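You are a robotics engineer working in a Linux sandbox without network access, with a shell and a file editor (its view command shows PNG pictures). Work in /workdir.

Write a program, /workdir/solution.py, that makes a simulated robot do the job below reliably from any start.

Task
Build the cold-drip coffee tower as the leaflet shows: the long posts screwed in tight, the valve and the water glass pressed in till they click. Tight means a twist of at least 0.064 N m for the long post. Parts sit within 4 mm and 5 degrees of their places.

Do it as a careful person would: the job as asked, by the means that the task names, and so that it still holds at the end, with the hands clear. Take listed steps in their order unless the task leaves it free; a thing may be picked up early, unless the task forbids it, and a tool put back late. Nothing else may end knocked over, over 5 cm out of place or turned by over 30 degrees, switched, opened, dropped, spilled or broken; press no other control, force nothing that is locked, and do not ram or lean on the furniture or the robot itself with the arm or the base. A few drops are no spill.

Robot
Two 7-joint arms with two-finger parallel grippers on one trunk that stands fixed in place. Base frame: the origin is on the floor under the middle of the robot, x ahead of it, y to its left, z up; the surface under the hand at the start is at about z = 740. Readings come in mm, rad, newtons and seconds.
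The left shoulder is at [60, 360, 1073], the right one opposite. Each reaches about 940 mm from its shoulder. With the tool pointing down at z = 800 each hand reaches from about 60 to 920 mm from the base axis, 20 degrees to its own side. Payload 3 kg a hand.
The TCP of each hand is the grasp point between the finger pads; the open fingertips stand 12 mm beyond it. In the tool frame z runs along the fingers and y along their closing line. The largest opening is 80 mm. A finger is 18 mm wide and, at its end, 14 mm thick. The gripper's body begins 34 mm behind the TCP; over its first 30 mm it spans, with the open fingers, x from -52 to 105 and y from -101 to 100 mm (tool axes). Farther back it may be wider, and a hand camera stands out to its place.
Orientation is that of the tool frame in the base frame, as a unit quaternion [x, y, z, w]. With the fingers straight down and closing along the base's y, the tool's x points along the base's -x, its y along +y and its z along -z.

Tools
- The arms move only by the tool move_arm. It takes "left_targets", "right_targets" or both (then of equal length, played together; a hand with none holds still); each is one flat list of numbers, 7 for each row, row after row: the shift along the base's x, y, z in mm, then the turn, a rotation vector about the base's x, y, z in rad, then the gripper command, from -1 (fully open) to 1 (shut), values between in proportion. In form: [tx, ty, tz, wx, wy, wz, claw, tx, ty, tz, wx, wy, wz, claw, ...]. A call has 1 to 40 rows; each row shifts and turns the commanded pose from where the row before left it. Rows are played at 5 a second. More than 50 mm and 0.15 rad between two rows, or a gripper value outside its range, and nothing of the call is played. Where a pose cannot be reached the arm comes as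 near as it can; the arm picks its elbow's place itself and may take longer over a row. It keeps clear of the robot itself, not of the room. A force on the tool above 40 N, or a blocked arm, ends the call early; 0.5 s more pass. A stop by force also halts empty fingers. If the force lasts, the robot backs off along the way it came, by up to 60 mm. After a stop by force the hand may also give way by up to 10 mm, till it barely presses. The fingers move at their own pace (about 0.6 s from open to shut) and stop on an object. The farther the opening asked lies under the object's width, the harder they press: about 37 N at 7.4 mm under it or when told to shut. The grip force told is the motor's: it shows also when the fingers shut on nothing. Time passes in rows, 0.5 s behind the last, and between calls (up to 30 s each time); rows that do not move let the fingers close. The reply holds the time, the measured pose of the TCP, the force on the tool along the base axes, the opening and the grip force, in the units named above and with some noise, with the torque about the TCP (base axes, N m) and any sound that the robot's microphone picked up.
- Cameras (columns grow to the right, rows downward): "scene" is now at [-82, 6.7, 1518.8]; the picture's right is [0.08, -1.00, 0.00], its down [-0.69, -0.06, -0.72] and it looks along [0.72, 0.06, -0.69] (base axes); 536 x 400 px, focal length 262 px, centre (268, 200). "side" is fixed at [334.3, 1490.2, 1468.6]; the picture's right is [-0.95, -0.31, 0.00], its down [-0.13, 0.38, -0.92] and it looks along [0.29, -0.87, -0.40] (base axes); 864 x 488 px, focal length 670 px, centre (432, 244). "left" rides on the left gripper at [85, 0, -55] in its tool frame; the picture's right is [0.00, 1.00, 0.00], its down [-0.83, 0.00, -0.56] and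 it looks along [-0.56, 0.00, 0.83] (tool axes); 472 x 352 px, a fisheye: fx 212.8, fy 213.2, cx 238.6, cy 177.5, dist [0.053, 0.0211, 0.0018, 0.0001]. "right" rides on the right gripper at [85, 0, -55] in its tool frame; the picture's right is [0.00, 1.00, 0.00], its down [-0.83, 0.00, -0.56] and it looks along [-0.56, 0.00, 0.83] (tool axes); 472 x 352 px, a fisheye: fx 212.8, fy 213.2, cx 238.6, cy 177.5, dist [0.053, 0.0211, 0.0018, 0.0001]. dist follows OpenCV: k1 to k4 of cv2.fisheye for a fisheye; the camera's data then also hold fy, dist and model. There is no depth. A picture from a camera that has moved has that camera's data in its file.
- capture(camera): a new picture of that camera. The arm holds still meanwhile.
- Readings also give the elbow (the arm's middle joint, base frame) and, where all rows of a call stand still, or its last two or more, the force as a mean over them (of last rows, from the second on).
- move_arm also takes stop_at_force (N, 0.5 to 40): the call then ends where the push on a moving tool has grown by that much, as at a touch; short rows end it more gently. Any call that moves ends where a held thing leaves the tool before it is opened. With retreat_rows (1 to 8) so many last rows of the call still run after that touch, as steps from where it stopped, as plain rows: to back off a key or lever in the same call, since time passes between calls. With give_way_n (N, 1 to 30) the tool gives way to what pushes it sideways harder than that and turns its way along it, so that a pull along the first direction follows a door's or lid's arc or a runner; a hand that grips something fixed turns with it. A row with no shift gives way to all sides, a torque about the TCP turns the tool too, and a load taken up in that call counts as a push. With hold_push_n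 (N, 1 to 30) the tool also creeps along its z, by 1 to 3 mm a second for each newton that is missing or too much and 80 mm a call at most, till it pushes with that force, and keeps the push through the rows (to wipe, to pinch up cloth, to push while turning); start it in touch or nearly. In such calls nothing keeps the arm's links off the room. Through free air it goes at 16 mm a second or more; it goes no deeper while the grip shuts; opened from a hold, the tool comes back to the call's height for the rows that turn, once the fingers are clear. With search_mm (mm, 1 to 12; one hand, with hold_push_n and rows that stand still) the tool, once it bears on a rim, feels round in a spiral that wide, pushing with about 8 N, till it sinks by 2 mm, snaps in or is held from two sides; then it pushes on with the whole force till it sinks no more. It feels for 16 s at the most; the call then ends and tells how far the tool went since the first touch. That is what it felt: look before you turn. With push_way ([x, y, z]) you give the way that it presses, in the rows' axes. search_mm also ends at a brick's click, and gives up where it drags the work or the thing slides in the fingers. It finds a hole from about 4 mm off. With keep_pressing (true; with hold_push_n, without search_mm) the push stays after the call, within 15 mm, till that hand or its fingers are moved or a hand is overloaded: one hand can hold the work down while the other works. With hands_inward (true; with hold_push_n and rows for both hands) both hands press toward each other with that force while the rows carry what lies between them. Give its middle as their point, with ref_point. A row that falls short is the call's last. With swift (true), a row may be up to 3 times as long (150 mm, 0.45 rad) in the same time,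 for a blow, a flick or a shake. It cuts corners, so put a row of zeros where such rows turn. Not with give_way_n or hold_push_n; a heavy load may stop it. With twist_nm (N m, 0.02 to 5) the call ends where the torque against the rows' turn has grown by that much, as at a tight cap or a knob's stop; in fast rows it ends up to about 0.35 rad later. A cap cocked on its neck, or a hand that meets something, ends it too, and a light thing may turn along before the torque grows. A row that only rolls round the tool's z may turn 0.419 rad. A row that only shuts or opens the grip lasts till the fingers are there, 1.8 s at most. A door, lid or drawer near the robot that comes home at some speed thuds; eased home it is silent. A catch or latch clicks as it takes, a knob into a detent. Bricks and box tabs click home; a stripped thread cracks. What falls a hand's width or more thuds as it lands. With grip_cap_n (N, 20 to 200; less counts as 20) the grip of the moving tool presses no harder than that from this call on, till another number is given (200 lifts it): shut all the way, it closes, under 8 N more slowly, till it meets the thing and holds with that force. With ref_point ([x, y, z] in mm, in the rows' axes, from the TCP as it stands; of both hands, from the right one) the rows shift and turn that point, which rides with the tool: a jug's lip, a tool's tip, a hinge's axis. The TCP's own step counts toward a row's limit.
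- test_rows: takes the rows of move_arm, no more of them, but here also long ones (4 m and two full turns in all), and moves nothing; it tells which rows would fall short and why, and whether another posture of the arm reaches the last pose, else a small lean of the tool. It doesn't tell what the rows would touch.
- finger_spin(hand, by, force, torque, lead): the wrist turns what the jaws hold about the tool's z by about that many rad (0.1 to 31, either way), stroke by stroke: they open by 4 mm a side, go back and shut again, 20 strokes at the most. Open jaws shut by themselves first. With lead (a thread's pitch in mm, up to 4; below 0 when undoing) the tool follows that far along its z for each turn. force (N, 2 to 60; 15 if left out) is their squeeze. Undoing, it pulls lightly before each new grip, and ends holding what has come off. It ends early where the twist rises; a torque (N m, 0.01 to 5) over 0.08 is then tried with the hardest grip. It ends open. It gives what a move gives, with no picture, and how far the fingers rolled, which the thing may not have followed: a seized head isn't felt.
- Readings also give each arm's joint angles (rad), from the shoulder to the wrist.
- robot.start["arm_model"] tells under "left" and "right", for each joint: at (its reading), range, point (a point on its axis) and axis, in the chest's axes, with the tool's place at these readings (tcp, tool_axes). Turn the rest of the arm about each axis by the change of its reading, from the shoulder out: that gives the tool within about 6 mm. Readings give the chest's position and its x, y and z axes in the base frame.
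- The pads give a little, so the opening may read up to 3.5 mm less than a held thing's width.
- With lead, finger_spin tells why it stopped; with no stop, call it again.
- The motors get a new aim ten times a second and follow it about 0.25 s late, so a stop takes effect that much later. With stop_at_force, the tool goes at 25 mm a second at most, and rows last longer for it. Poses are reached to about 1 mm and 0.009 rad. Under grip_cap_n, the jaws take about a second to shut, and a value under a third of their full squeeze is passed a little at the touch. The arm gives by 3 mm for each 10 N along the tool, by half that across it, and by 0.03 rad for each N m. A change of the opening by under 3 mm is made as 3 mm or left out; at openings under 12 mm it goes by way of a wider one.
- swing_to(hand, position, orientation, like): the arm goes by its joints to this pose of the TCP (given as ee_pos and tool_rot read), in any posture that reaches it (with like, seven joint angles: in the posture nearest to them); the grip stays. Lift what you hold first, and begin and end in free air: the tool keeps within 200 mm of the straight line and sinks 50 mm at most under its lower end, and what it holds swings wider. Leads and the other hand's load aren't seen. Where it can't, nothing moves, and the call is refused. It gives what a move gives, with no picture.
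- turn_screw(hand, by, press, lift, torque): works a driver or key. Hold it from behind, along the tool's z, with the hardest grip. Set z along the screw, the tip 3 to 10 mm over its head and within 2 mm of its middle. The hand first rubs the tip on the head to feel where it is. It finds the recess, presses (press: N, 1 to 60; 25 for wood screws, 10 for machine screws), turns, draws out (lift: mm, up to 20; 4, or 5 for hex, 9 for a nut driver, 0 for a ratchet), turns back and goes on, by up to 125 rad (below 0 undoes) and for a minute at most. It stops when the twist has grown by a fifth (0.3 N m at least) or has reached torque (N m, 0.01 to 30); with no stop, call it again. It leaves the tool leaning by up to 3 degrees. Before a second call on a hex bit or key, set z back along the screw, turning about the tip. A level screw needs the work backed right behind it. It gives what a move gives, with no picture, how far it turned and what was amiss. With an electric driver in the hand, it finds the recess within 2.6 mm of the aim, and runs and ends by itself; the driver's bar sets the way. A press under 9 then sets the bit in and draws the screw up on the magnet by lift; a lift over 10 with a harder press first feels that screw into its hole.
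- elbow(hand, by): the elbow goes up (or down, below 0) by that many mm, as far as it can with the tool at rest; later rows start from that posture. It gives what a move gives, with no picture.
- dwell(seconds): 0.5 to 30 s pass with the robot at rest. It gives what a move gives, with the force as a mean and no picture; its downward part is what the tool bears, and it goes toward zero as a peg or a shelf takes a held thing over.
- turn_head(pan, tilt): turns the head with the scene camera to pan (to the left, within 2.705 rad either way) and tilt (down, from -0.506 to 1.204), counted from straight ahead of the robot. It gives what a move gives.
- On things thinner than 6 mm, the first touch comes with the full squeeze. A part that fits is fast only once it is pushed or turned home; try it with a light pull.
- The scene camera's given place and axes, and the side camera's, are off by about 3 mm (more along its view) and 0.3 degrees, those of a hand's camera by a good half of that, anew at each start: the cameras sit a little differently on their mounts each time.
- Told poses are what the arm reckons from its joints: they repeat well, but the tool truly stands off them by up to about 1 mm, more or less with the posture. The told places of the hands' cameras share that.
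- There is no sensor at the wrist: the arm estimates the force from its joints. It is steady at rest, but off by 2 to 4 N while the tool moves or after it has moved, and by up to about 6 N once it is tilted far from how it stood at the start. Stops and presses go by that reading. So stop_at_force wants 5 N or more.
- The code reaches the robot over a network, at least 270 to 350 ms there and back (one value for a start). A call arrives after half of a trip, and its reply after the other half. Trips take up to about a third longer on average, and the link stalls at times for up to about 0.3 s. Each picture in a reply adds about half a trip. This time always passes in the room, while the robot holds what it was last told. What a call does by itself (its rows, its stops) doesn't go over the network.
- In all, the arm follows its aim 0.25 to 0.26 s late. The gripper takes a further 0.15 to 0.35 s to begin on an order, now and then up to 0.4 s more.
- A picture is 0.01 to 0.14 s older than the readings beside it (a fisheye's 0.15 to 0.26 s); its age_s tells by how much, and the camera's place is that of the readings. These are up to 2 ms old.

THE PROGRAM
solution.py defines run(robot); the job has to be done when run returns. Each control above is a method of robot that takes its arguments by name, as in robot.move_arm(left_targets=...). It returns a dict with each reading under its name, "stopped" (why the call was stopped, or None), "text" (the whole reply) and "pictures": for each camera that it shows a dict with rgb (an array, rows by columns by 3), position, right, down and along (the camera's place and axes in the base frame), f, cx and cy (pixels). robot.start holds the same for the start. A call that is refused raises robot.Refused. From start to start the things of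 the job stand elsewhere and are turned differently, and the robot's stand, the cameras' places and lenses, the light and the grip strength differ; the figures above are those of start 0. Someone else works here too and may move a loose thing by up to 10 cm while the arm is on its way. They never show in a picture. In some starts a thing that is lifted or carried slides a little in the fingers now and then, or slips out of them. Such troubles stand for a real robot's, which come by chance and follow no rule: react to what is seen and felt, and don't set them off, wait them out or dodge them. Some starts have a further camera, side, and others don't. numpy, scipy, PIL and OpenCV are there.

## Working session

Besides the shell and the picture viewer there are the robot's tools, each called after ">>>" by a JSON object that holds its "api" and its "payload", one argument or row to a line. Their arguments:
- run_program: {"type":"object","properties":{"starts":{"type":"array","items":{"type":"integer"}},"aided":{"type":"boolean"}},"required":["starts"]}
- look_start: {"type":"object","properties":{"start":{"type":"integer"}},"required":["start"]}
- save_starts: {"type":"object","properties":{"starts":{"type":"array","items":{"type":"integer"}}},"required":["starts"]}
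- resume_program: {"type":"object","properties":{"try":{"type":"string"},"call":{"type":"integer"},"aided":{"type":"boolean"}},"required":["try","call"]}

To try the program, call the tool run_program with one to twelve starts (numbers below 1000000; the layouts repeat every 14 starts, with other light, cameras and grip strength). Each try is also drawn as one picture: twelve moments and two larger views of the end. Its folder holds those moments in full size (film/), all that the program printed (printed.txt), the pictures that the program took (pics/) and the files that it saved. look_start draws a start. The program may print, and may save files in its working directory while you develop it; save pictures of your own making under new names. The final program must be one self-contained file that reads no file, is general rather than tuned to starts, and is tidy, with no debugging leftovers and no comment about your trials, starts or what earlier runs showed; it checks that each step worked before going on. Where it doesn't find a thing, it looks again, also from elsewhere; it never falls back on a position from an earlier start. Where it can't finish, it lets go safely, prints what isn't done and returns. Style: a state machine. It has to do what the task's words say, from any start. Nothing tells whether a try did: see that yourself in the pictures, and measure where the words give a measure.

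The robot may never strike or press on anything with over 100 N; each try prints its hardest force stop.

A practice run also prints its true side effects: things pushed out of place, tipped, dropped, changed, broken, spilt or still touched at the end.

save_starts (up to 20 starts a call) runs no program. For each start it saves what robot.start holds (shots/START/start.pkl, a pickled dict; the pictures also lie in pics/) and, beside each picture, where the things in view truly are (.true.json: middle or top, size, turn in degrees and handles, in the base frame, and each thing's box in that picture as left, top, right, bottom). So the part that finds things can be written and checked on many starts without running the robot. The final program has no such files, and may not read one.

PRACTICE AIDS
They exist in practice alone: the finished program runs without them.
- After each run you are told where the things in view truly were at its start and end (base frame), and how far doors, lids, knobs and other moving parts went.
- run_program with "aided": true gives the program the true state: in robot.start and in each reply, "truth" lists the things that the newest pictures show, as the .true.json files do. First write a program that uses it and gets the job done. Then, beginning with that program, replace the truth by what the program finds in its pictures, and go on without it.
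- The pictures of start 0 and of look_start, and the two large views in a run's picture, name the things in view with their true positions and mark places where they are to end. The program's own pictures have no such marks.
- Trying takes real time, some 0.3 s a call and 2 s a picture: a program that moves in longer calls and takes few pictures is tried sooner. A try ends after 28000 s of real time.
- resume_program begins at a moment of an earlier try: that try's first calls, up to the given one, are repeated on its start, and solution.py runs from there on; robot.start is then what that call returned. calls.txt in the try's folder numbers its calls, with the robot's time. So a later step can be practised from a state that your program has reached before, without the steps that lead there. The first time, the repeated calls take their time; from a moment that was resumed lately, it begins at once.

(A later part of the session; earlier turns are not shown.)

>>> {"api": "run_program", "payload": {
  "starts": [86,87,88,90,92,93,94,95,96,99],
  "aided": true
}}

```text
start 86: the program ran to its end; ended at 1129 s after 492 calls; force stops 0; side effects: none; picture: runs/035_start86/film.png
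truly, at the start (base frame, mm): tower base middle [777.0, 51.0, 749.0], turned -70.0 degrees; cup shelf middle [850.0, 377.0, 773.0], turned -88.0 degrees; top shelf middle [871.0, -324.0, 774.0], turned -85.0 degrees; short post middle [802.0, 237.0, 795.0], turned -88.0 degrees; short post middle [857.0, 239.0, 795.0], turned -88.0 degrees; short post middle [912.0, 240.0, 795.0], turned -88.0 degrees; coffee flask middle [722.0, -136.0, 782.0], turned 94.0 degrees; grounds cup middle [625.0, -263.0, 767.0], turned 101.0 degrees; drip screen middle [738.0, -436.0, 764.0], turned -19.0 degrees; walnut lid middle [745.0, 204.0, 764.0], turned 99.0 degrees; long post middle [729.0, 430.0, 819.0], turned -88.0 degrees; long post middle [730.0, 370.0, 819.0], turned -88.0 degrees; long post middle [732.0, 310.0, 819.0], turned -88.0 degrees; drip valve middle [899.0, -224.0, 762.0], turned -110.0 degrees; water glass middle [792.0, -117.0, 771.0], turned 66.0 degrees; glassware board middle [812.0, -282.0, 769.0], turned -85.0 degrees
truly, at the end (base frame, mm): tower base middle [741.0, 74.0, 749.0], turned -67.0 degrees; cup shelf middle [740.0, 75.0, 881.0], turned -67.0 degrees; top shelf middle [742.0, 75.0, 962.0], turned -67.0 degrees; short post middle [749.0, 136.0, 919.0], turned -100.0 degrees; short post middle [684.0, 50.0, 919.0], turned -128.0 degrees; short post middle [790.0, 37.0, 919.0], turned -91.0 degrees; coffee flask middle [742.0, 74.0, 787.0], turned 96.0 degrees; grounds cup middle [741.0, 73.0, 867.0], turned -84.0 degrees; drip screen middle [742.0, 73.0, 901.0], turned 65.0 degrees; walnut lid middle [742.0, 74.0, 1066.0], turned 108.0 degrees; long post middle [733.0, 12.0, 815.0], turned -93.0 degrees; long post middle [692.0, 111.0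, 815.0], turned -110.0 degrees; long post middle [798.0, 98.0, 815.0], turned -86.0 degrees; drip valve middle [742.0, 75.0, 962.0], turned -39.0 degrees; water glass middle [742.0, 75.0, 1019.0], turned 14.0 degrees
The tower is built.

start 87: the program ran to its end; ended at 1062 s after 482 calls; force stops 1, the hardest at 40 N; side effects: none; picture: runs/035_start87/film.png
truly, at the start (base frame, mm): tower base middle [735.0, 122.0, 749.0], turned -102.0 degrees; cup shelf middle [812.0, 469.0, 773.0], turned -93.0 degrees; top shelf middle [802.0, -226.0, 774.0], turned -92.0 degrees; short post middle [754.0, 333.0, 795.0], turned -93.0 degrees; short post middle [809.0, 330.0, 795.0], turned -93.0 degrees; short post middle [863.0, 328.0, 795.0], turned -93.0 degrees; coffee flask middle [599.0, -23.0, 782.0], turned 166.0 degrees; grounds cup middle [620.0, -234.0, 783.0], turned 85.0 degrees; drip screen middle [661.0, -365.0, 757.0], turned 74.0 degrees; walnut lid middle [889.0, 264.0, 760.0], turned -26.0 degrees; long post middle [694.0, 530.0, 819.0], turned -93.0 degrees; long post middle [692.0, 470.0, 819.0], turned -93.0 degrees; long post middle [689.0, 411.0, 819.0], turned -93.0 degrees; drip valve middle [577.0, 120.0, 752.0], turned -148.0 degrees; water glass middle [810.0, -47.0, 779.0], turned -75.0 degrees; glassware board middle [748.0, -177.0, 769.0], turned -92.0 degrees
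truly, at the end (base frame, mm): tower base middle [737.0, 122.0, 749.0], turned -103.0 degrees; cup shelf middle [738.0, 122.0, 881.0], turned -103.0 degrees; top shelf middle [739.0, 123.0, 962.0], turned -103.0 degrees; short post middle [677.0, 136.0, 919.0], turned -127.0 degrees; short post middle [756.0, 62.0, 919.0], turned -109.0 degrees; short post middle [780.0, 167.0, 919.0], turned -127.0 degrees; coffee flask middle [737.0, 122.0, 787.0], turned -154.0 degrees; grounds cup middle [738.0, 123.0, 867.0], turned -33.0 degrees; drip screen middle [738.0, 123.0, 901.0], turned 110.0 degrees; walnut lid middle [740.0, 123.0, 1066.0], turned -63.0 degrees; long post middle [798.0, 108.0, 815.0], turned -108.0 degrees; long post middle [695.0, 77.0, 815.0], turned -120.0 degrees; long post middle [720.0, 181.0, 815.0], turned -94.0 degrees; drip valve middle [739.0, 122.0, 962.0], turned -178.0 degrees; water glass middle [739.0, 122.0, 1019.0], turned -94.0 degrees; post board middle [770.0, 422.0, 754.0], turned -93.0 degrees
The tower is built.

start 88: the program ran to its end; ended at 1145 s after 510 calls; force stops 0; side effects: none; picture: runs/035_start88/film.png
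truly, at the start (base frame, mm): tower base middle [728.0, 60.0, 749.0], turned -72.0 degrees; cup shelf middle [795.0, 406.0, 773.0], turned -105.0 degrees; top shelf middle [777.0, -297.0, 774.0], turned -94.0 degrees; short post middle [708.0, 286.0, 795.0], turned -105.0 degrees; short post middle [761.0, 272.0, 795.0], turned -105.0 degrees; short post middle [814.0, 257.0, 795.0], turned -105.0 degrees; coffee flask middle [604.0, -113.0, 786.0], turned 139.0 degrees; grounds cup middle [636.0, -235.0, 785.0], turned -94.0 degrees; drip screen middle [560.0, -306.0, 761.0], turned -23.0 degrees; walnut lid middle [756.0, 210.0, 760.0], turned -10.0 degrees; long post middle [694.0, 492.0, 819.0], turned -105.0 degrees; long post middle [678.0, 435.0, 819.0], turned -105.0 degrees; long post middle [662.0, 377.0, 819.0], turned -105.0 degrees; drip valve middle [559.0, 29.0, 752.0], turned 146.0 degrees; water glass middle [906.0, -176.0, 769.0], turned -87.0 degrees; post board middle [743.0, 370.0, 754.0], turned -105.0 degrees
truly, at the end (base frame, mm): tower base middle [729.0, 65.0, 749.0], turned -73.0 degrees; cup shelf middle [730.0, 65.0, 881.0], turned 168.0 degrees; top shelf middle [730.0, 65.0, 962.0], turned -72.0 degrees; short post middle [743.0, 125.0, 919.0], turned -134.0 degrees; short post middle [670.0, 46.0, 919.0], turned -126.0 degrees; short post middle [775.0, 23.0, 919.0], turned -129.0 degrees; coffee flask middle [730.0, 65.0, 787.0], turned 165.0 degrees; grounds cup middle [729.0, 65.0, 867.0], turned -92.0 degrees; drip screen middle [729.0, 66.0, 901.0], turned -107.0 degrees; walnut lid middle [731.0, 64.0, 1066.0], turned 0.0 degrees; long post middle [715.0, 5.0, 815.0], turned -158.0 degrees; long post middle [684.0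, 107.0, 815.0], turned -104.0 degrees; long post middle [788.0, 83.0, 815.0], turned -136.0 degrees; drip valve middle [730.0, 65.0, 962.0], turned 125.0 degrees; water glass middle [730.0, 65.0, 1019.0], turned -137.0 degrees; post board middle [743.0, 370.0, 754.0], turned -105.0 degrees
The tower is built.

start 90: the program ran to its end; ended at 1065 s after 485 calls; force stops 0; side effects: none; picture: runs/035_start90/film.png
truly, at the start (base frame, mm): tower base middle [739.0, 76.0, 749.0], turned -83.0 degrees; cup shelf middle [794.0, 425.0, 773.0], turned -91.0 degrees; top shelf middle [810.0, -261.0, 774.0], turned -82.0 degrees; short post middle [740.0, 287.0, 795.0], turned -91.0 degrees; short post middle [795.0, 286.0, 795.0], turned -91.0 degrees; short post middle [850.0, 286.0, 795.0], turned -91.0 degrees; coffee flask middle [582.0, 2.0, 776.0], turned -103.0 degrees; grounds cup middle [659.0, -230.0, 785.0], turned -82.0 degrees; drip screen middle [686.0, -294.0, 767.0], turned -159.0 degrees; walnut lid middle [624.0, 223.0, 760.0], turned -40.0 degrees; long post middle [675.0, 483.0, 819.0], turned -91.0 degrees; long post middle [674.0, 423.0, 819.0], turned -91.0 degrees; long post middle [673.0, 363.0, 819.0], turned -91.0 degrees; drip valve middle [623.0, -81.0, 754.0], turned 173.0 degrees; water glass middle [780.0, -134.0, 779.0], turned 25.0 degrees; glassware board middle [748.0, -222.0, 769.0], turned -82.0 degrees
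truly, at the end (base frame, mm): tower base middle [732.0, 79.0, 749.0], turned -84.0 degrees; cup shelf middle [731.0, 80.0, 881.0], turned -84.0 degrees; top shelf middle [732.0, 80.0, 962.0], turned -84.0 degrees; short post middle [757.0, 137.0, 919.0], turned -111.0 degrees; short post middle [670.0, 73.0, 919.0], turned -108.0 degrees; short post middle [768.0, 30.0, 919.0], turned -121.0 degrees; coffee flask middle [731.0, 80.0, 787.0], turned -73.0 degrees; grounds cup middle [731.0, 81.0, 867.0], turned -163.0 degrees; drip screen middle [731.0, 80.0, 901.0], turned 151.0 degrees; walnut lid middle [733.0, 79.0, 1066.0], turned -9.0 degrees; long post middle [706.0, 23.0, 815.0], turned -152.0 degrees; long post middle [695.0, 129.0, 815.0], turned -137.0 degrees; long post middle [793.0, 86.0, 815.0], turned -162.0 degrees; drip valve middle [732.0, 80.0, 962.0], turned 62.0 degrees; water glass middle [732.0, 80.0, 1019.0], turned -157.0 degrees
The tower is built.

start 92: the program ran to its end; ended at 1056 s after 471 calls; force stops 0; side effects: none; picture: runs/035_start92/film.png
truly, at the start (base frame, mm): tower base middle [737.0, -3.0, 749.0], turned -90.0 degrees; cup shelf middle [803.0, 386.0, 773.0], turned -90.0 degrees; top shelf middle [806.0, -372.0, 774.0], turned -102.0 degrees; short post middle [751.0, 247.0, 795.0], turned -90.0 degrees; short post middle [806.0, 247.0, 795.0], turned -90.0 degrees; short post middle [861.0, 247.0, 795.0], turned -90.0 degrees; coffee flask middle [672.0, -202.0, 786.0], turned -34.0 degrees; grounds cup middle [676.0, -290.0, 785.0], turned -102.0 degrees; drip screen middle [615.0, -343.0, 767.0], turned -99.0 degrees; walnut lid middle [630.0, 232.0, 764.0], turned -141.0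 degrees; long post middle [683.0, 442.0, 819.0], turned -90.0 degrees; long post middle [683.0, 382.0, 819.0], turned -90.0 degrees; long post middle [683.0, 322.0, 819.0], turned -90.0 degrees; drip valve middle [616.0, -106.0, 752.0], turned 36.0 degrees; water glass middle [915.0, -232.0, 779.0], turned -163.0 degrees; glassware board middle [763.0, -314.0, 769.0], turned -102.0 degrees
truly, at the end (base frame, mm): tower base middle [707.0, -11.0, 749.0], turned -91.0 degrees; cup shelf middle [708.0, -10.0, 881.0], turned -91.0 degrees; top shelf middle [708.0, -10.0, 962.0], turned -91.0 degrees; short post middle [740.0, 42.0, 919.0], turned -91.0 degrees; short post middle [646.0, -9.0, 919.0], turned -112.0 degrees; short post middle [737.0, -65.0, 919.0], turned -94.0 degrees; coffee flask middle [706.0, -11.0, 787.0], turned -16.0 degrees; grounds cup middle [708.0, -11.0, 867.0], turned -73.0 degrees; drip screen middle [708.0, -11.0, 901.0], turned -52.0 degrees; walnut lid middle [709.0, -10.0, 1066.0], turned 150.0 degrees; long post middle [675.0, -64.0, 815.0], turned -144.0 degrees; long post middle [677.0, 43.0, 815.0], turned -138.0 degrees; long post middle [769.0, -12.0, 815.0], turned -177.0 degrees; drip valve middle [708.0, -11.0, 962.0], turned 153.0 degrees; water glass middle [708.0, -11.0, 1019.0], turned 118.0 degrees
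water glass: it lies otherwise than it did
The tower is built.

start 93: the program ran to its end; ended at 1029 s after 460 calls; force stops 0; side effects: none; picture: runs/035_start93/film.png
truly, at the start (base frame, mm): tower base middle [746.0, 101.0, 749.0], turned -72.0 degrees; cup shelf middle [797.0, 415.0, 773.0], turned -92.0 degrees; top shelf middle [832.0, -278.0, 774.0], turned -82.0 degrees; short post middle [741.0, 278.0, 795.0], turned -92.0 degrees; short post middle [796.0, 277.0, 795.0], turned -92.0 degrees; short post middle [851.0, 275.0, 795.0], turned -92.0 degrees; coffee flask middle [660.0, -149.0, 786.0], turned -91.0 degrees; grounds cup middle [577.0, -289.0, 766.0], turned 82.0 degrees; drip screen middle [637.0, -376.0, 763.0], turned -22.0 degrees; walnut lid middle [591.0, 211.0, 754.0], turned 118.0 degrees; long post middle [679.0, 476.0, 819.0], turned -92.0 degrees; long post middle [677.0, 416.0, 819.0], turned -92.0 degrees; long post middle [675.0, 356.0, 819.0], turned -92.0 degrees; drip valve middle [561.0, -35.0, 752.0], turned -166.0 degrees; water glass middle [873.0, -113.0, 779.0], turned 11.0 degrees; post board middle [756.0, 368.0, 754.0], turned -92.0 degrees
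truly, at the end (base frame, mm): tower base middle [741.0, 103.0, 749.0], turned -73.0 degrees; cup shelf middle [741.0, 104.0, 881.0], turned -74.0 degrees; top shelf middle [740.0, 104.0, 962.0], turned -74.0 degrees; short post middle [756.0, 164.0, 919.0], turned -95.0 degrees; short post middle [682.0, 86.0, 919.0], turned -123.0 degrees; short post middle [786.0, 60.0, 919.0], turned -97.0 degrees; coffee flask middle [741.0, 103.0, 787.0], turned -95.0 degrees; grounds cup middle [741.0, 102.0, 867.0], turned 94.0 degrees; drip screen middle [741.0, 102.0, 901.0], turned 147.0 degrees; walnut lid middle [740.0, 103.0, 1066.0], turned 116.0 degrees; long post middle [727.0, 43.0, 815.0], turned -164.0 degrees; long post middle [696.0, 145.0, 815.0], turned -112.0 degrees; long post middle [801.0, 121.0, 815.0], turned -135.0 degrees; drip valve middle [740.0, 104.0, 962.0], turned 59.0 degrees; water glass middle [741.0, 104.0, 1019.0], turned -55.0 degrees
The tower is built.

start 94: the program ran to its end; ended at 1068 s after 476 calls; force stops 0; side effects: none; picture: runs/035_start94/film.png
truly, at the start (base frame, mm): tower base middle [690.0, 67.0, 749.0], turned -97.0 degrees; cup shelf middle [759.0, 438.0, 773.0], turned -88.0 degrees; top shelf middle [822.0, -308.0, 774.0], turned -93.0 degrees; short post middle [712.0, 298.0, 795.0], turned -88.0 degrees; short post middle [767.0, 300.0, 795.0], turned -88.0 degrees; short post middle [822.0, 302.0, 795.0], turned -88.0 degrees; coffee flask middle [903.0, -154.0, 786.0], turned -131.0 degrees; grounds cup middle [571.0, -225.0, 766.0], turned 92.0 degrees; drip screen middle [603.0, -379.0, 762.0], turned -140.0 degrees; walnut lid middle [592.0, 202.0, 754.0], turned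 -92.0 degrees; long post middle [637.0, 491.0, 819.0], turned -88.0 degrees; long post middle [639.0, 431.0, 819.0], turned -88.0 degrees; long post middle [641.0, 371.0, 819.0], turned -88.0 degrees; drip valve middle [812.0, -174.0, 762.0], turned 30.0 degrees; water glass middle [639.0, -84.0, 769.0], turned 170.0 degrees; post board middle [721.0, 388.0, 754.0], turned -88.0 degrees
truly, at the end (base frame, mm): tower base middle [687.0, 67.0, 749.0], turned -99.0 degrees; cup shelf middle [687.0, 68.0, 881.0], turned -98.0 degrees; top shelf middle [688.0, 68.0, 962.0], turned -98.0 degrees; short post middle [626.0, 77.0, 919.0], turned -97.0 degrees; short post middle [710.0, 10.0, 919.0], turned -98.0 degrees; short post middle [726.0, 116.0, 919.0], turned -75.0 degrees; coffee flask middle [688.0, 67.0, 787.0], turned -114.0 degrees; grounds cup middle [687.0, 66.0, 867.0], turned 131.0 degrees; drip screen middle [687.0, 66.0, 901.0], turned -105.0 degrees; walnut lid middle [688.0, 68.0, 1066.0], turned -109.0 degrees; long post middle [749.0, 58.0, 815.0], turned -175.0 degrees; long post middle [649.0, 18.0, 815.0], turned -168.0 degrees; long post middle [665.0, 125.0, 815.0], turned -123.0 degrees; drip valve middle [688.0, 68.0, 962.0], turned -42.0 degrees; water glass middle [688.0, 68.0, 1019.0], turned -158.0 degrees; post board middle [721.0, 388.0, 754.0], turned -88.0 degrees
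The tower is built.

start 95: the program ran to its end; ended at 1176 s after 519 calls; force stops 0; side effects: none; picture: runs/035_start95/film.png
truly, at the start (base frame, mm): tower base middle [734.0, -13.0, 749.0], turned -74.0 degrees; cup shelf middle [805.0, 375.0, 773.0], turned -88.0 degrees; top shelf middle [820.0, -343.0, 774.0], turned -76.0 degrees; short post middle [757.0, 235.0, 795.0], turned -88.0 degrees; short post middle [812.0, 237.0, 795.0], turned -88.0 degrees; short post middle [867.0, 238.0, 795.0], turned -88.0 degrees; coffee flask middle [591.0, -180.0, 779.0], turned -112.0 degrees; grounds cup middle [676.0, -410.0, 783.0], turned -87.0 degrees; drip screen middle [680.0, -492.0, 757.0], turned 166.0 degrees; walnut lid middle [720.0, 166.0, 759.0], turned 101.0 degrees; long post middle [683.0, 428.0, 819.0], turned -88.0 degrees; long post middle [685.0, 368.0, 819.0], turned -88.0 degrees; long post middle [687.0, 308.0, 819.0], turned -88.0 degrees; drip valve middle [707.0, -120.0, 751.0], turned -57.0 degrees; water glass middle [862.0, -202.0, 778.0], turned -36.0 degrees; glassware board middle [755.0, -311.0, 769.0], turned -76.0 degrees
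truly, at the end (base frame, mm): tower base middle [704.0, 1.0, 749.0], turned -78.0 degrees; cup shelf middle [704.0, 1.0, 881.0], turned -79.0 degrees; top shelf middle [705.0, 2.0, 962.0], turned -79.0 degrees; short post middle [724.0, 60.0, 919.0], turned -104.0 degrees; short post middle [643.0, -11.0, 919.0], turned -116.0 degrees; short post middle [745.0, -46.0, 919.0], turned -126.0 degrees; coffee flask middle [705.0, 2.0, 787.0], turned -91.0 degrees; grounds cup middle [705.0, 1.0, 867.0], turned 114.0 degrees; drip screen middle [706.0, 1.0, 901.0], turned -156.0 degrees; walnut lid middle [706.0, 0.0, 1066.0], turned 105.0 degrees; long post middle [684.0, -58.0, 815.0], turned -176.0 degrees; long post middle [663.0, 47.0, 815.0], turned -135.0 degrees; long post middle [764.0, 14.0, 815.0], turned -155.0 degrees; drip valve middle [705.0, 2.0, 962.0], turned 179.0 degrees; water glass middle [705.0, 1.0, 1019.0], turned 177.0 degrees
grounds cup: it is no longer there
The tower is built.

start 96: the program ran to its end; ended at 1227 s after 551 calls; force stops 0; side effects: none; picture: runs/035_start96/film.png
truly, at the start (base frame, mm): tower base middle [746.0, 50.0, 749.0], turned -109.0 degrees; cup shelf middle [799.0, 421.0, 773.0], turned -91.0 degrees; top shelf middle [792.0, -297.0, 774.0], turned -94.0 degrees; short post middle [744.0, 284.0, 795.0], turned -91.0 degrees; short post middle [799.0, 283.0, 795.0], turned -91.0 degrees; short post middle [854.0, 282.0, 795.0], turned -91.0 degrees; coffee flask middle [646.0, -131.0, 786.0], turned 31.0 degrees; grounds cup middle [650.0, -235.0, 785.0], turned -94.0 degrees; drip screen middle [635.0, -389.0, 762.0], turned 85.0 degrees; walnut lid middle [620.0, 264.0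, 764.0], turned -3.0 degrees; long post middle [680.0, 480.0, 819.0], turned -91.0 degrees; long post middle [679.0, 420.0, 819.0], turned -91.0 degrees; long post middle [678.0, 360.0, 819.0], turned -91.0 degrees; drip valve middle [776.0, -80.0, 752.0], turned -68.0 degrees; water glass middle [886.0, -136.0, 778.0], turned -111.0 degrees; glassware board middle [740.0, -245.0, 769.0], turned -94.0 degrees
truly, at the end (base frame, mm): tower base middle [721.0, 70.0, 749.0], turned -108.0 degrees; cup shelf middle [722.0, 70.0, 881.0], turned -108.0 degrees; top shelf middle [724.0, 70.0, 962.0], turned -108.0 degrees; short post middle [664.0, 89.0, 919.0], turned -106.0 degrees; short post middle [736.0, 10.0, 919.0], turned -107.0 degrees; short post middle [768.0, 112.0, 919.0], turned -121.0 degrees; coffee flask middle [721.0, 70.0, 787.0], turned 56.0 degrees; grounds cup middle [722.0, 70.0, 867.0], turned -30.0 degrees; drip screen middle [722.0, 71.0, 901.0], turned -162.0 degrees; walnut lid middle [723.0, 70.0, 1066.0], turned -16.0 degrees; long post middle [781.0, 51.0, 815.0], turned -158.0 degrees; long post middle [676.0, 28.0, 815.0], turned -114.0 degrees; long post middle [708.0, 131.0, 815.0], turned -121.0 degrees; drip valve middle [723.0, 70.0, 962.0], turned -171.0 degrees; water glass middle [723.0, 70.0, 1019.0], turned -159.0 degrees
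valve: it has slipped out
valve: it lies otherwise than it did
The tower is built.

start 99: the program ran to its end; ended at 1001 s after 460 calls; force stops 0; side effects: none; picture: runs/035_start99/film.png
truly, at the start (base frame, mm): tower base middle [734.0, 75.0, 749.0], turned -100.0 degrees; cup shelf middle [768.0, 442.0, 773.0], turned -85.0 degrees; top shelf middle [766.0, -318.0, 774.0], turned -90.0 degrees; short post middle [729.0, 299.0, 795.0], turned -85.0 degrees; short post middle [784.0, 304.0, 795.0], turned -85.0 degrees; short post middle [838.0, 309.0, 795.0], turned -85.0 degrees; coffee flask middle [654.0, -169.0, 786.0], turned 83.0 degrees; grounds cup middle [618.0, -439.0, 773.0], turned 69.0 degrees; drip screen middle [592.0, -339.0, 767.0], turned 87.0 degrees; walnut lid middle [648.0, 226.0, 760.0], turned 112.0 degrees; long post middle [643.0, 487.0, 819.0], turned -85.0 degrees; long post middle [649.0, 428.0, 819.0], turned -85.0 degrees; long post middle [654.0, 368.0, 819.0], turned -85.0 degrees; drip valve middle [774.0, -62.0, 752.0], turned -172.0 degrees; water glass middle [923.0, -144.0, 769.0], turned -33.0 degrees; glassware board middle [711.0, -271.0, 769.0], turned -90.0 degrees
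truly, at the end (base frame, mm): tower base middle [724.0, 82.0, 749.0], turned -102.0 degrees; cup shelf middle [724.0, 82.0, 881.0], turned -102.0 degrees; top shelf middle [725.0, 82.0, 962.0], turned 138.0 degrees; short post middle [663.0, 95.0, 919.0], turned -107.0 degrees; short post middle [743.0, 23.0, 919.0], turned -127.0 degrees; short post middle [766.0, 128.0, 919.0], turned -78.0 degrees; coffee flask middle [724.0, 82.0, 787.0], turned 20.0 degrees; grounds cup middle [725.0, 82.0, 867.0], turned 131.0 degrees; drip screen middle [725.0, 82.0, 901.0], turned 135.0 degrees; walnut lid middle [725.0, 82.0, 1066.0], turned 136.0 degrees; long post middle [785.0, 69.0, 815.0], turned -60.0 degrees; long post middle [683.0, 35.0, 815.0], turned -158.0 degrees; long post middle [704.0, 141.0, 815.0], turned -108.0 degrees; drip valve middle [725.0, 82.0, 962.0], turned -123.0 degrees; water glass middle [725.0, 82.0, 1019.0], turned -54.0 degrees; post board middle [733.0, 390.0, 754.0], turned -85.0 degrees
The tower is built.
```

```bash
cd /workdir; ls; cat mk.sh; grep -n -i "force\|stop" runs/035_start87/notes.txt | head -30; ./py accepted.py 035
```

```text
dev
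mk.sh
nt.sh
pics
py
rs.sh
runs
sec.sh
shots
solution.py
src
start0
v
#!/bin/bash
# mk.sh clean      -> clean solution.py
# mk.sh [dev/x.py] -> with harness (and that experiment)
cd /workdir
if [ "$1" = clean ]; then cat src/s*.py | grep -v '# DEBUG$' > solution.py; else cat src/s*.py dev/harness.py "$@" > solution.py; fi
python3 -m py_compile solution.py && rm -rf __pycache__ && wc -l solution.py
9:     [47] move_arm: stopped in row 1 (left hand): the force on the tool passed its limit at 40 N (the readings are from after the 
18:     [57] move_arm: stopped in row 11 (left hand): the force on the tool changed by as much as was asked; the commanded pose now l
39:     [78] move_arm: stopped in row 8 (left hand): the force on the tool changed by as much as was asked; the commanded pose now li
64:     [136] move_arm: stopped in row 8 (left hand): the force on the tool changed by as much as was asked; the commanded pose now li
89:     [194] move_arm: stopped in row 11 (left hand): the force on the tool changed by as much as was asked; the commanded pose now l
115:     [252] move_arm: stopped in row 18 (left hand): the force on the tool changed by as much as was asked; the commanded pose now l
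135:     [274] move_arm: stopped in row 27 (right hand): the force on the tool changed by as much as was asked; the commanded pose now 
157:     [295] move_arm: stopped in row 18 (right hand): the force on the tool changed by as much as was asked; the commanded pose now 
178:     [317] move_arm: stopped in row 17 (left hand): the force on the tool changed by as much as was asked; the commanded pose now l
198:     [338] move_arm: stopped in row 17 (left hand): the force on the tool changed by as much as was asked; the commanded pose now l
219:     [359] move_arm: stopped in row 17 (left hand): the force on the tool changed by as much as was asked; the commanded pose now l
239:     [381] move_arm: stopped in row 19 (right hand): the force on the tool changed by as much as was asked; the commanded pose now 
257:     [400] move_arm: stopped in row 5 (left hand): the force on the tool changed by as much as was asked; the commanded pose now li
274:     [428] move_arm: stopped in row 15 (left hand): the force on the tool changed by as much as was asked; the commanded pose now l
277:     [429] move_arm: stopped in row 26 (left hand): the force on the tool changed by as much as was asked; the commanded pose now l
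297:     [451] move_arm: stopped in row 7 (right hand): the force on the tool changed by as much as was asked; the commanded pose now l
299:     [455] move_arm: stopped in row 13 (right hand): the force on the tool changed by as much as was asked; the commanded pose now 
302:     [456] move_arm: stopped in row 17 (right hand): the force on the tool changed by as much as was asked; the commanded pose now 
322:     [478] move_arm: stopped in row 10 (left hand): the force on the tool changed by as much as was asked; the commanded pose now l
/035_start86 469 water glass [2.3 2.2 0.3] 0 sits None h 2.24
/035_start87 459 water glass [2.4 2.4 0.3] 1 sits None h 2.58
/035_start88 487 water glass [3.8 1.5 0.3] 0 sits None h 1.78
/035_start90 462 water glass [2.1 2.6 0.3] 0 sits None h 2.1
/035_start94 453 water glass [3.1 1.5 0.3] 0 sits None h 2.7
/035_start95 518 lid [ 2.3 -3.4  0.1] 1 sits 0.61 h 0.61
/035_start96 528 water glass [2.8 2.7 0.3] 0 sits None h 1.38
flask 10 sits [0.54 0.68 0.72 0.75] height [-0.4 -0.1  0.3  0.9  1. ]
long post 30 sits [0. 0. 0. 0.] height [4.3 5.  5.8 6.4 7.2]
cup shelf 10 sits [0.54 0.58 0.62 0.66] height [-0.4  0.3  1.1  1.6  1.6]
grounds cup 10 sits [0.65 0.67 0.7  0.71] height [-0.8 -0.6  0.1  0.8  1.2]
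drip screen 10 sits [0.41 0.44 0.58 0.61] height [0.5 0.7 1.2 1.7 1.9]
short post 30 sits [0.45 0.49 0.6  0.74] height [-1.  -0.4  0.6  1.   2.8]
top shelf 10 sits [0.63 0.65 0.72 0.77] height [-0.6 -0.6 -0.1  0.3  0.4]
valve 10 sits [0. 0. 0. 0.] height [17.9 18.3 23.1 24.4 24.5]
water glass 10 sits [0. 0. 0. 0.] height [0.2 0.6 1.8 2.7 3.1]
lid 10 sits [0.52 0.54 0.6  0.67] height [0.9 0.9 1.4 1.9 2.2]
```

```bash
cd /workdir; sed -n 1,22p runs/035_start87/notes.txt | cut -c1-400; sed -n 40,52p runs/035_start87/calls.txt | cut -c1-300; cat runs/035_start87/printed.txt | head -20
```

```text
4 3s == survey base
38 58s == draw_base base
     shift [0. 0. 0.] 0.03
38 58s == choose base
     plan flask l c0.5 tilt16 phi0 h67 seat
38 58s == grasp flask
     follow 0.70 [0.44 -0.74 -0.17] 0.12
     follow 0.73 [-0.04 -0.2 -0.41] 0.13
     [47] move_arm: stopped in row 1 (left hand): the force on the tool passed its limit at 40 N (the readings are from after the 
     gap -1.50 [0.74 0.5 -0.04]
48 106s == lift flask
     load [-0.52 1.2  1.72] 0.15 gap 38.10 
50 108s == carry flask
     setting l c0.2 tilt0 phi-0 h68
51 112s == insert flask
     tower 0.80 0 [-0.22 -0.18 0.38] [-0.01 -0.01 0.79] 
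     tower 0.83 0 [0.  0.26 0.52] [0.05 -0.04 -1.15] 
     [57] move_arm: stopped in row 11 (left hand): the force on the tool changed by as much as was asked; the commanded pose now l
     peck [0. 0.] 0.00 -> [0.08 -0.05 0.09] True
57 121s == press flask
59 124s == check flask
     tower 0.87 0 [-0.02 0.06 0.28] [0.01 -0.02 -0.41] 
40 94.6 s capture
41 97.5 s move_arm
42 97.8 s capture
43 100.1 s move_arm
44 102.0 s move_arm
45 102.3 s capture
46 103.6 s move_arm
47 105.0 s move_arm
48 106.0 s move_arm
49 107.7 s move_arm
50 108.0 s capture
51 111.6 s move_arm
52 111.9 s capture
The tower is built.
```

```bash
cd /workdir; cat src/s7_hand.py
```

```text
# -------------------------------------------------------------------------------------------------- hands

class Trouble(Exception):
    """A step didn't go as planned."""


def between(a, b, shares):
    """Poses at these shares of the straight way from a to b."""
    shares = np.asarray(shares, float)[..., None]
    return frame(a[:3, 3] + shares * (b - a)[:3, 3], spin(shares * rotvec(b[:3, :3] @ a[:3, :3].T)) @ a[:3, :3])


def apart(a, b):
    """The distance and the angle between two poses."""
    return norm((b - a)[:3, 3]), norm(rotvec(b[:3, :3] @ a[:3, :3].T))


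def line(a, b, step):
    """Poses on the straight way from a to b, a row apart."""
    distance, angle = apart(a, b)
    return between(a, b, span(0, 1, 1 / max(distance / step, angle / min(0.14, step / 60), 1))[1:])


class Hand:
    """One arm with its gripper and camera. `T` is the tool's measured pose and `aim` the one it was last sent to.
    `load` is the held part, posed in the tool's frame. `tried` are the tool's poses that were made for in this step."""

    def __init__(self, robot, side):
        start = robot.start
        self.robot, self.side, self.claw, self.load, self.heard, self.tried = robot, side, -1.0, None, '', []
        self.arm = Arm(start['arm_model'][side], frame(start['chest position'], np.array(start['chest axes']).T))
        self.call('dwell', seconds=0.5)
        self.eye = Eye(self.picture(), self.T)

    @property
    def held(self):
        """The load, posed in the room."""
        return self.load.at(self.T @ self.load.T)

    def call(self, control, **arguments):
        try:
            reply = getattr(self.robot, control)(**arguments)
        except self.robot.Refused as refusal:
            raise Trouble(f'{control} was refused: {refusal}') from None
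        turned = Rotation.from_quat(reply[f'{self.side}_tool_rot']).as_matrix()
        self.T = self.aim = frame(reply[f'{self.side}_ee_pos'], turned)
        self.q, self.gap = np.array(reply[f'{self.side}_joint angles']), reply[f'{self.side}_finger_gap']
        self.heard += str(reply.get('heard') or '')
        return reply

    def picture(self):
        return self.robot.capture(camera=self.side)['pictures'][self.side]

    def look(self):
        view = View(self.picture(), self.eye, self.gap)
        self.T = view.tool
        return view

    def near(self, T, distance):
        return np.all(np.array(apart(self.T, T)) < [distance, distance / 100])

    def play(self, poses, rest=1, **options):
        """Leads the tool through these poses, a row each, and rests for some rows. Gives why it stopped early."""
        path = np.concatenate([[self.aim], poses] + [poses[-1:]] * rest)
        turns = rotvec(path[1:, :3, :3] @ path[:-1, :3, :3].swapaxes(1, 2))
        rows = np.c_[np.diff(path[:, :3, 3], axis=0), turns, np.full(len(turns), self.claw)].round(5)
        for first in range(0, len(rows), 40):
            targets = {f'{self.side}_targets': rows[first:first + 40].ravel().tolist()}
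            stopped = self.call('move_arm', **targets, **options)['stopped']
            if stopped:
                return stopped
        if self.near(path[-1], 2):
            self.aim = between(path[-1], self.T, 0.35)
        return None

    def move(self, T, step=45.0, **options):
        return self.play(line(self.aim, T, step), **options)

    def feel(self, T, step=5):
        """Goes slowly to a pose where nothing should be in the way."""
        if self.move(T, step, stop_at_force=10) and not self.near(T, 2.5):
            raise Trouble(f'the {self.side} hand met something')

    def lower(self, distance, force):
        """Goes slowly down. Gives whether it came to push with that force."""
        return bool(self.move(raised(self.aim, -distance), 1.5, stop_at_force=force))

    def roll(self, angle, step=0.4, pitch=0):
        """Turns the tool about its own axis, going ahead by `pitch` for each full turn. Gives how far it turned."""
        start, angles = self.q[6], span(0, angle, step)[1:]
        self.play(self.aim @ frame(np.outer(angles * pitch / (2 * np.pi), Z), turn(Z, angles)))
        return self.arm.sense * (self.q[6] - start)

    def roll_room(self):
        """How far the tool can roll back and forth without the last joint nearing its ends."""
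        return sorted(self.arm.sense * (np.array([self.arm.low[6] + 0.65, self.arm.high[6] - 0.65]) - self.q[6]))

    def set_gap(self, gap):
        """Sets the fingers' opening for the rows to come."""
        self.claw = float(np.clip(1 - 2 * gap / FULL_GAP, -1, 1))

    def grip(self, gap):
        self.set_gap(gap)
        if self.play(self.aim[None], rest=0):
            self.play(self.aim[None], rest=0)

    def balls(self):
        own = hand_balls(round(max(self.gap, FULL_GAP * (1 - self.claw) / 2)))
        return own if self.load is None else np.r_[own, part_balls(self.load.model, self.load.T)]

    def leg(self, a, b):
        """The tool's poses, a row apart, as the joints go evenly from one posture to another."""
        path = self.arm.forward(joint_line(a, b, 0.005))[0]
        rows = np.cumsum([max(np.divide(apart(*pair), (42, 0.125))) + 1e-6 for pair in pairwise(path)])
        return path[1:][np.searchsorted(rows, span(0, rows[-1], 1)[1:] - 1e-9)]

    def travel(self, T, things, toll=lambda places: 0, like=None):
        """Goes to a pose on a way that is clear of these things."""
        for attempt in range(3):
            goal, cost = self.arm.postures(T[None], like)
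            way = find_way(self.arm, self.q, goal[0], self.balls(), things, toll) if cost[0] < np.inf else None
            if way is None:
                raise Trouble(f'the {self.side} hand finds no way')
            path = np.concatenate([self.leg(a, b) for a, b in pairwise(way)])
            path[-1] = T
            stopped = self.play(path) if attempt < 2 else self.swing(T, goal[0])
            if self.load and self.gap < SHUT_GAP:
                raise Trouble('it has slipped out')
            if self.near(T, 5):
                return
            if 'force' in (stopped or ''):
                break
        raise Trouble(f'the {self.side} hand was stopped on its way: {stopped}')

    def swing(self, T, q):
        return self.call('swing_to', hand=self.side, position=T[:3, 3].tolist(), like=q.tolist(),
                         orientation=Rotation.from_matrix(T[:3, :3]).as_quat().tolist())['stopped']

    def scan(self, point, things):
        """Takes pictures all round from above a point, or from as near to there as the hand can get."""
        inward = unit((self.arm.shoulder - point) * [1, 1, 0])
        shifts = grid([0, 50, 100, 150, 200], [0, 50, 100, 150, 200, 260]) @ [Z, inward]
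        stations = frame(point * [1, 1, 0] + (TABLE_Z + 220) * Z + shifts[np.argsort(norm(shifts, axis=1))], DOWN)
        rolls = span(self.arm.low[6] + 0.5, self.arm.high[6] - 0.5, 0.4)
        for q, cost in zip(*self.arm.postures(stations)):
            q = np.c_[np.tile(q[:6], (len(rolls), 1)), rolls[::1 if self.q[6] < rolls.mean() else -1]]
            poses = self.arm.forward(q)[0]
            if cost < 1 and min(room_at(poses, self.balls(), things).min(), clearance(self.arm.balls(q), things)[0]) > 22:
                self.travel(poses[0], things, like=q[0])
                views = [self.look()]
                for k in range(1, len(poses) - 3, 4):
                    self.roll(self.arm.sense * (q[k + 3, 6] - q[k - 1, 6]))
                    views.append(self.look())
                return views
        return []

    def park(self, things):
        home = frame(self.arm.shoulder + [380, 190 * self.arm.outward, -50], DOWN)
        if norm(self.T[:3, 3] - home[:3, 3]) > 20:
            self.travel(home, things)
```

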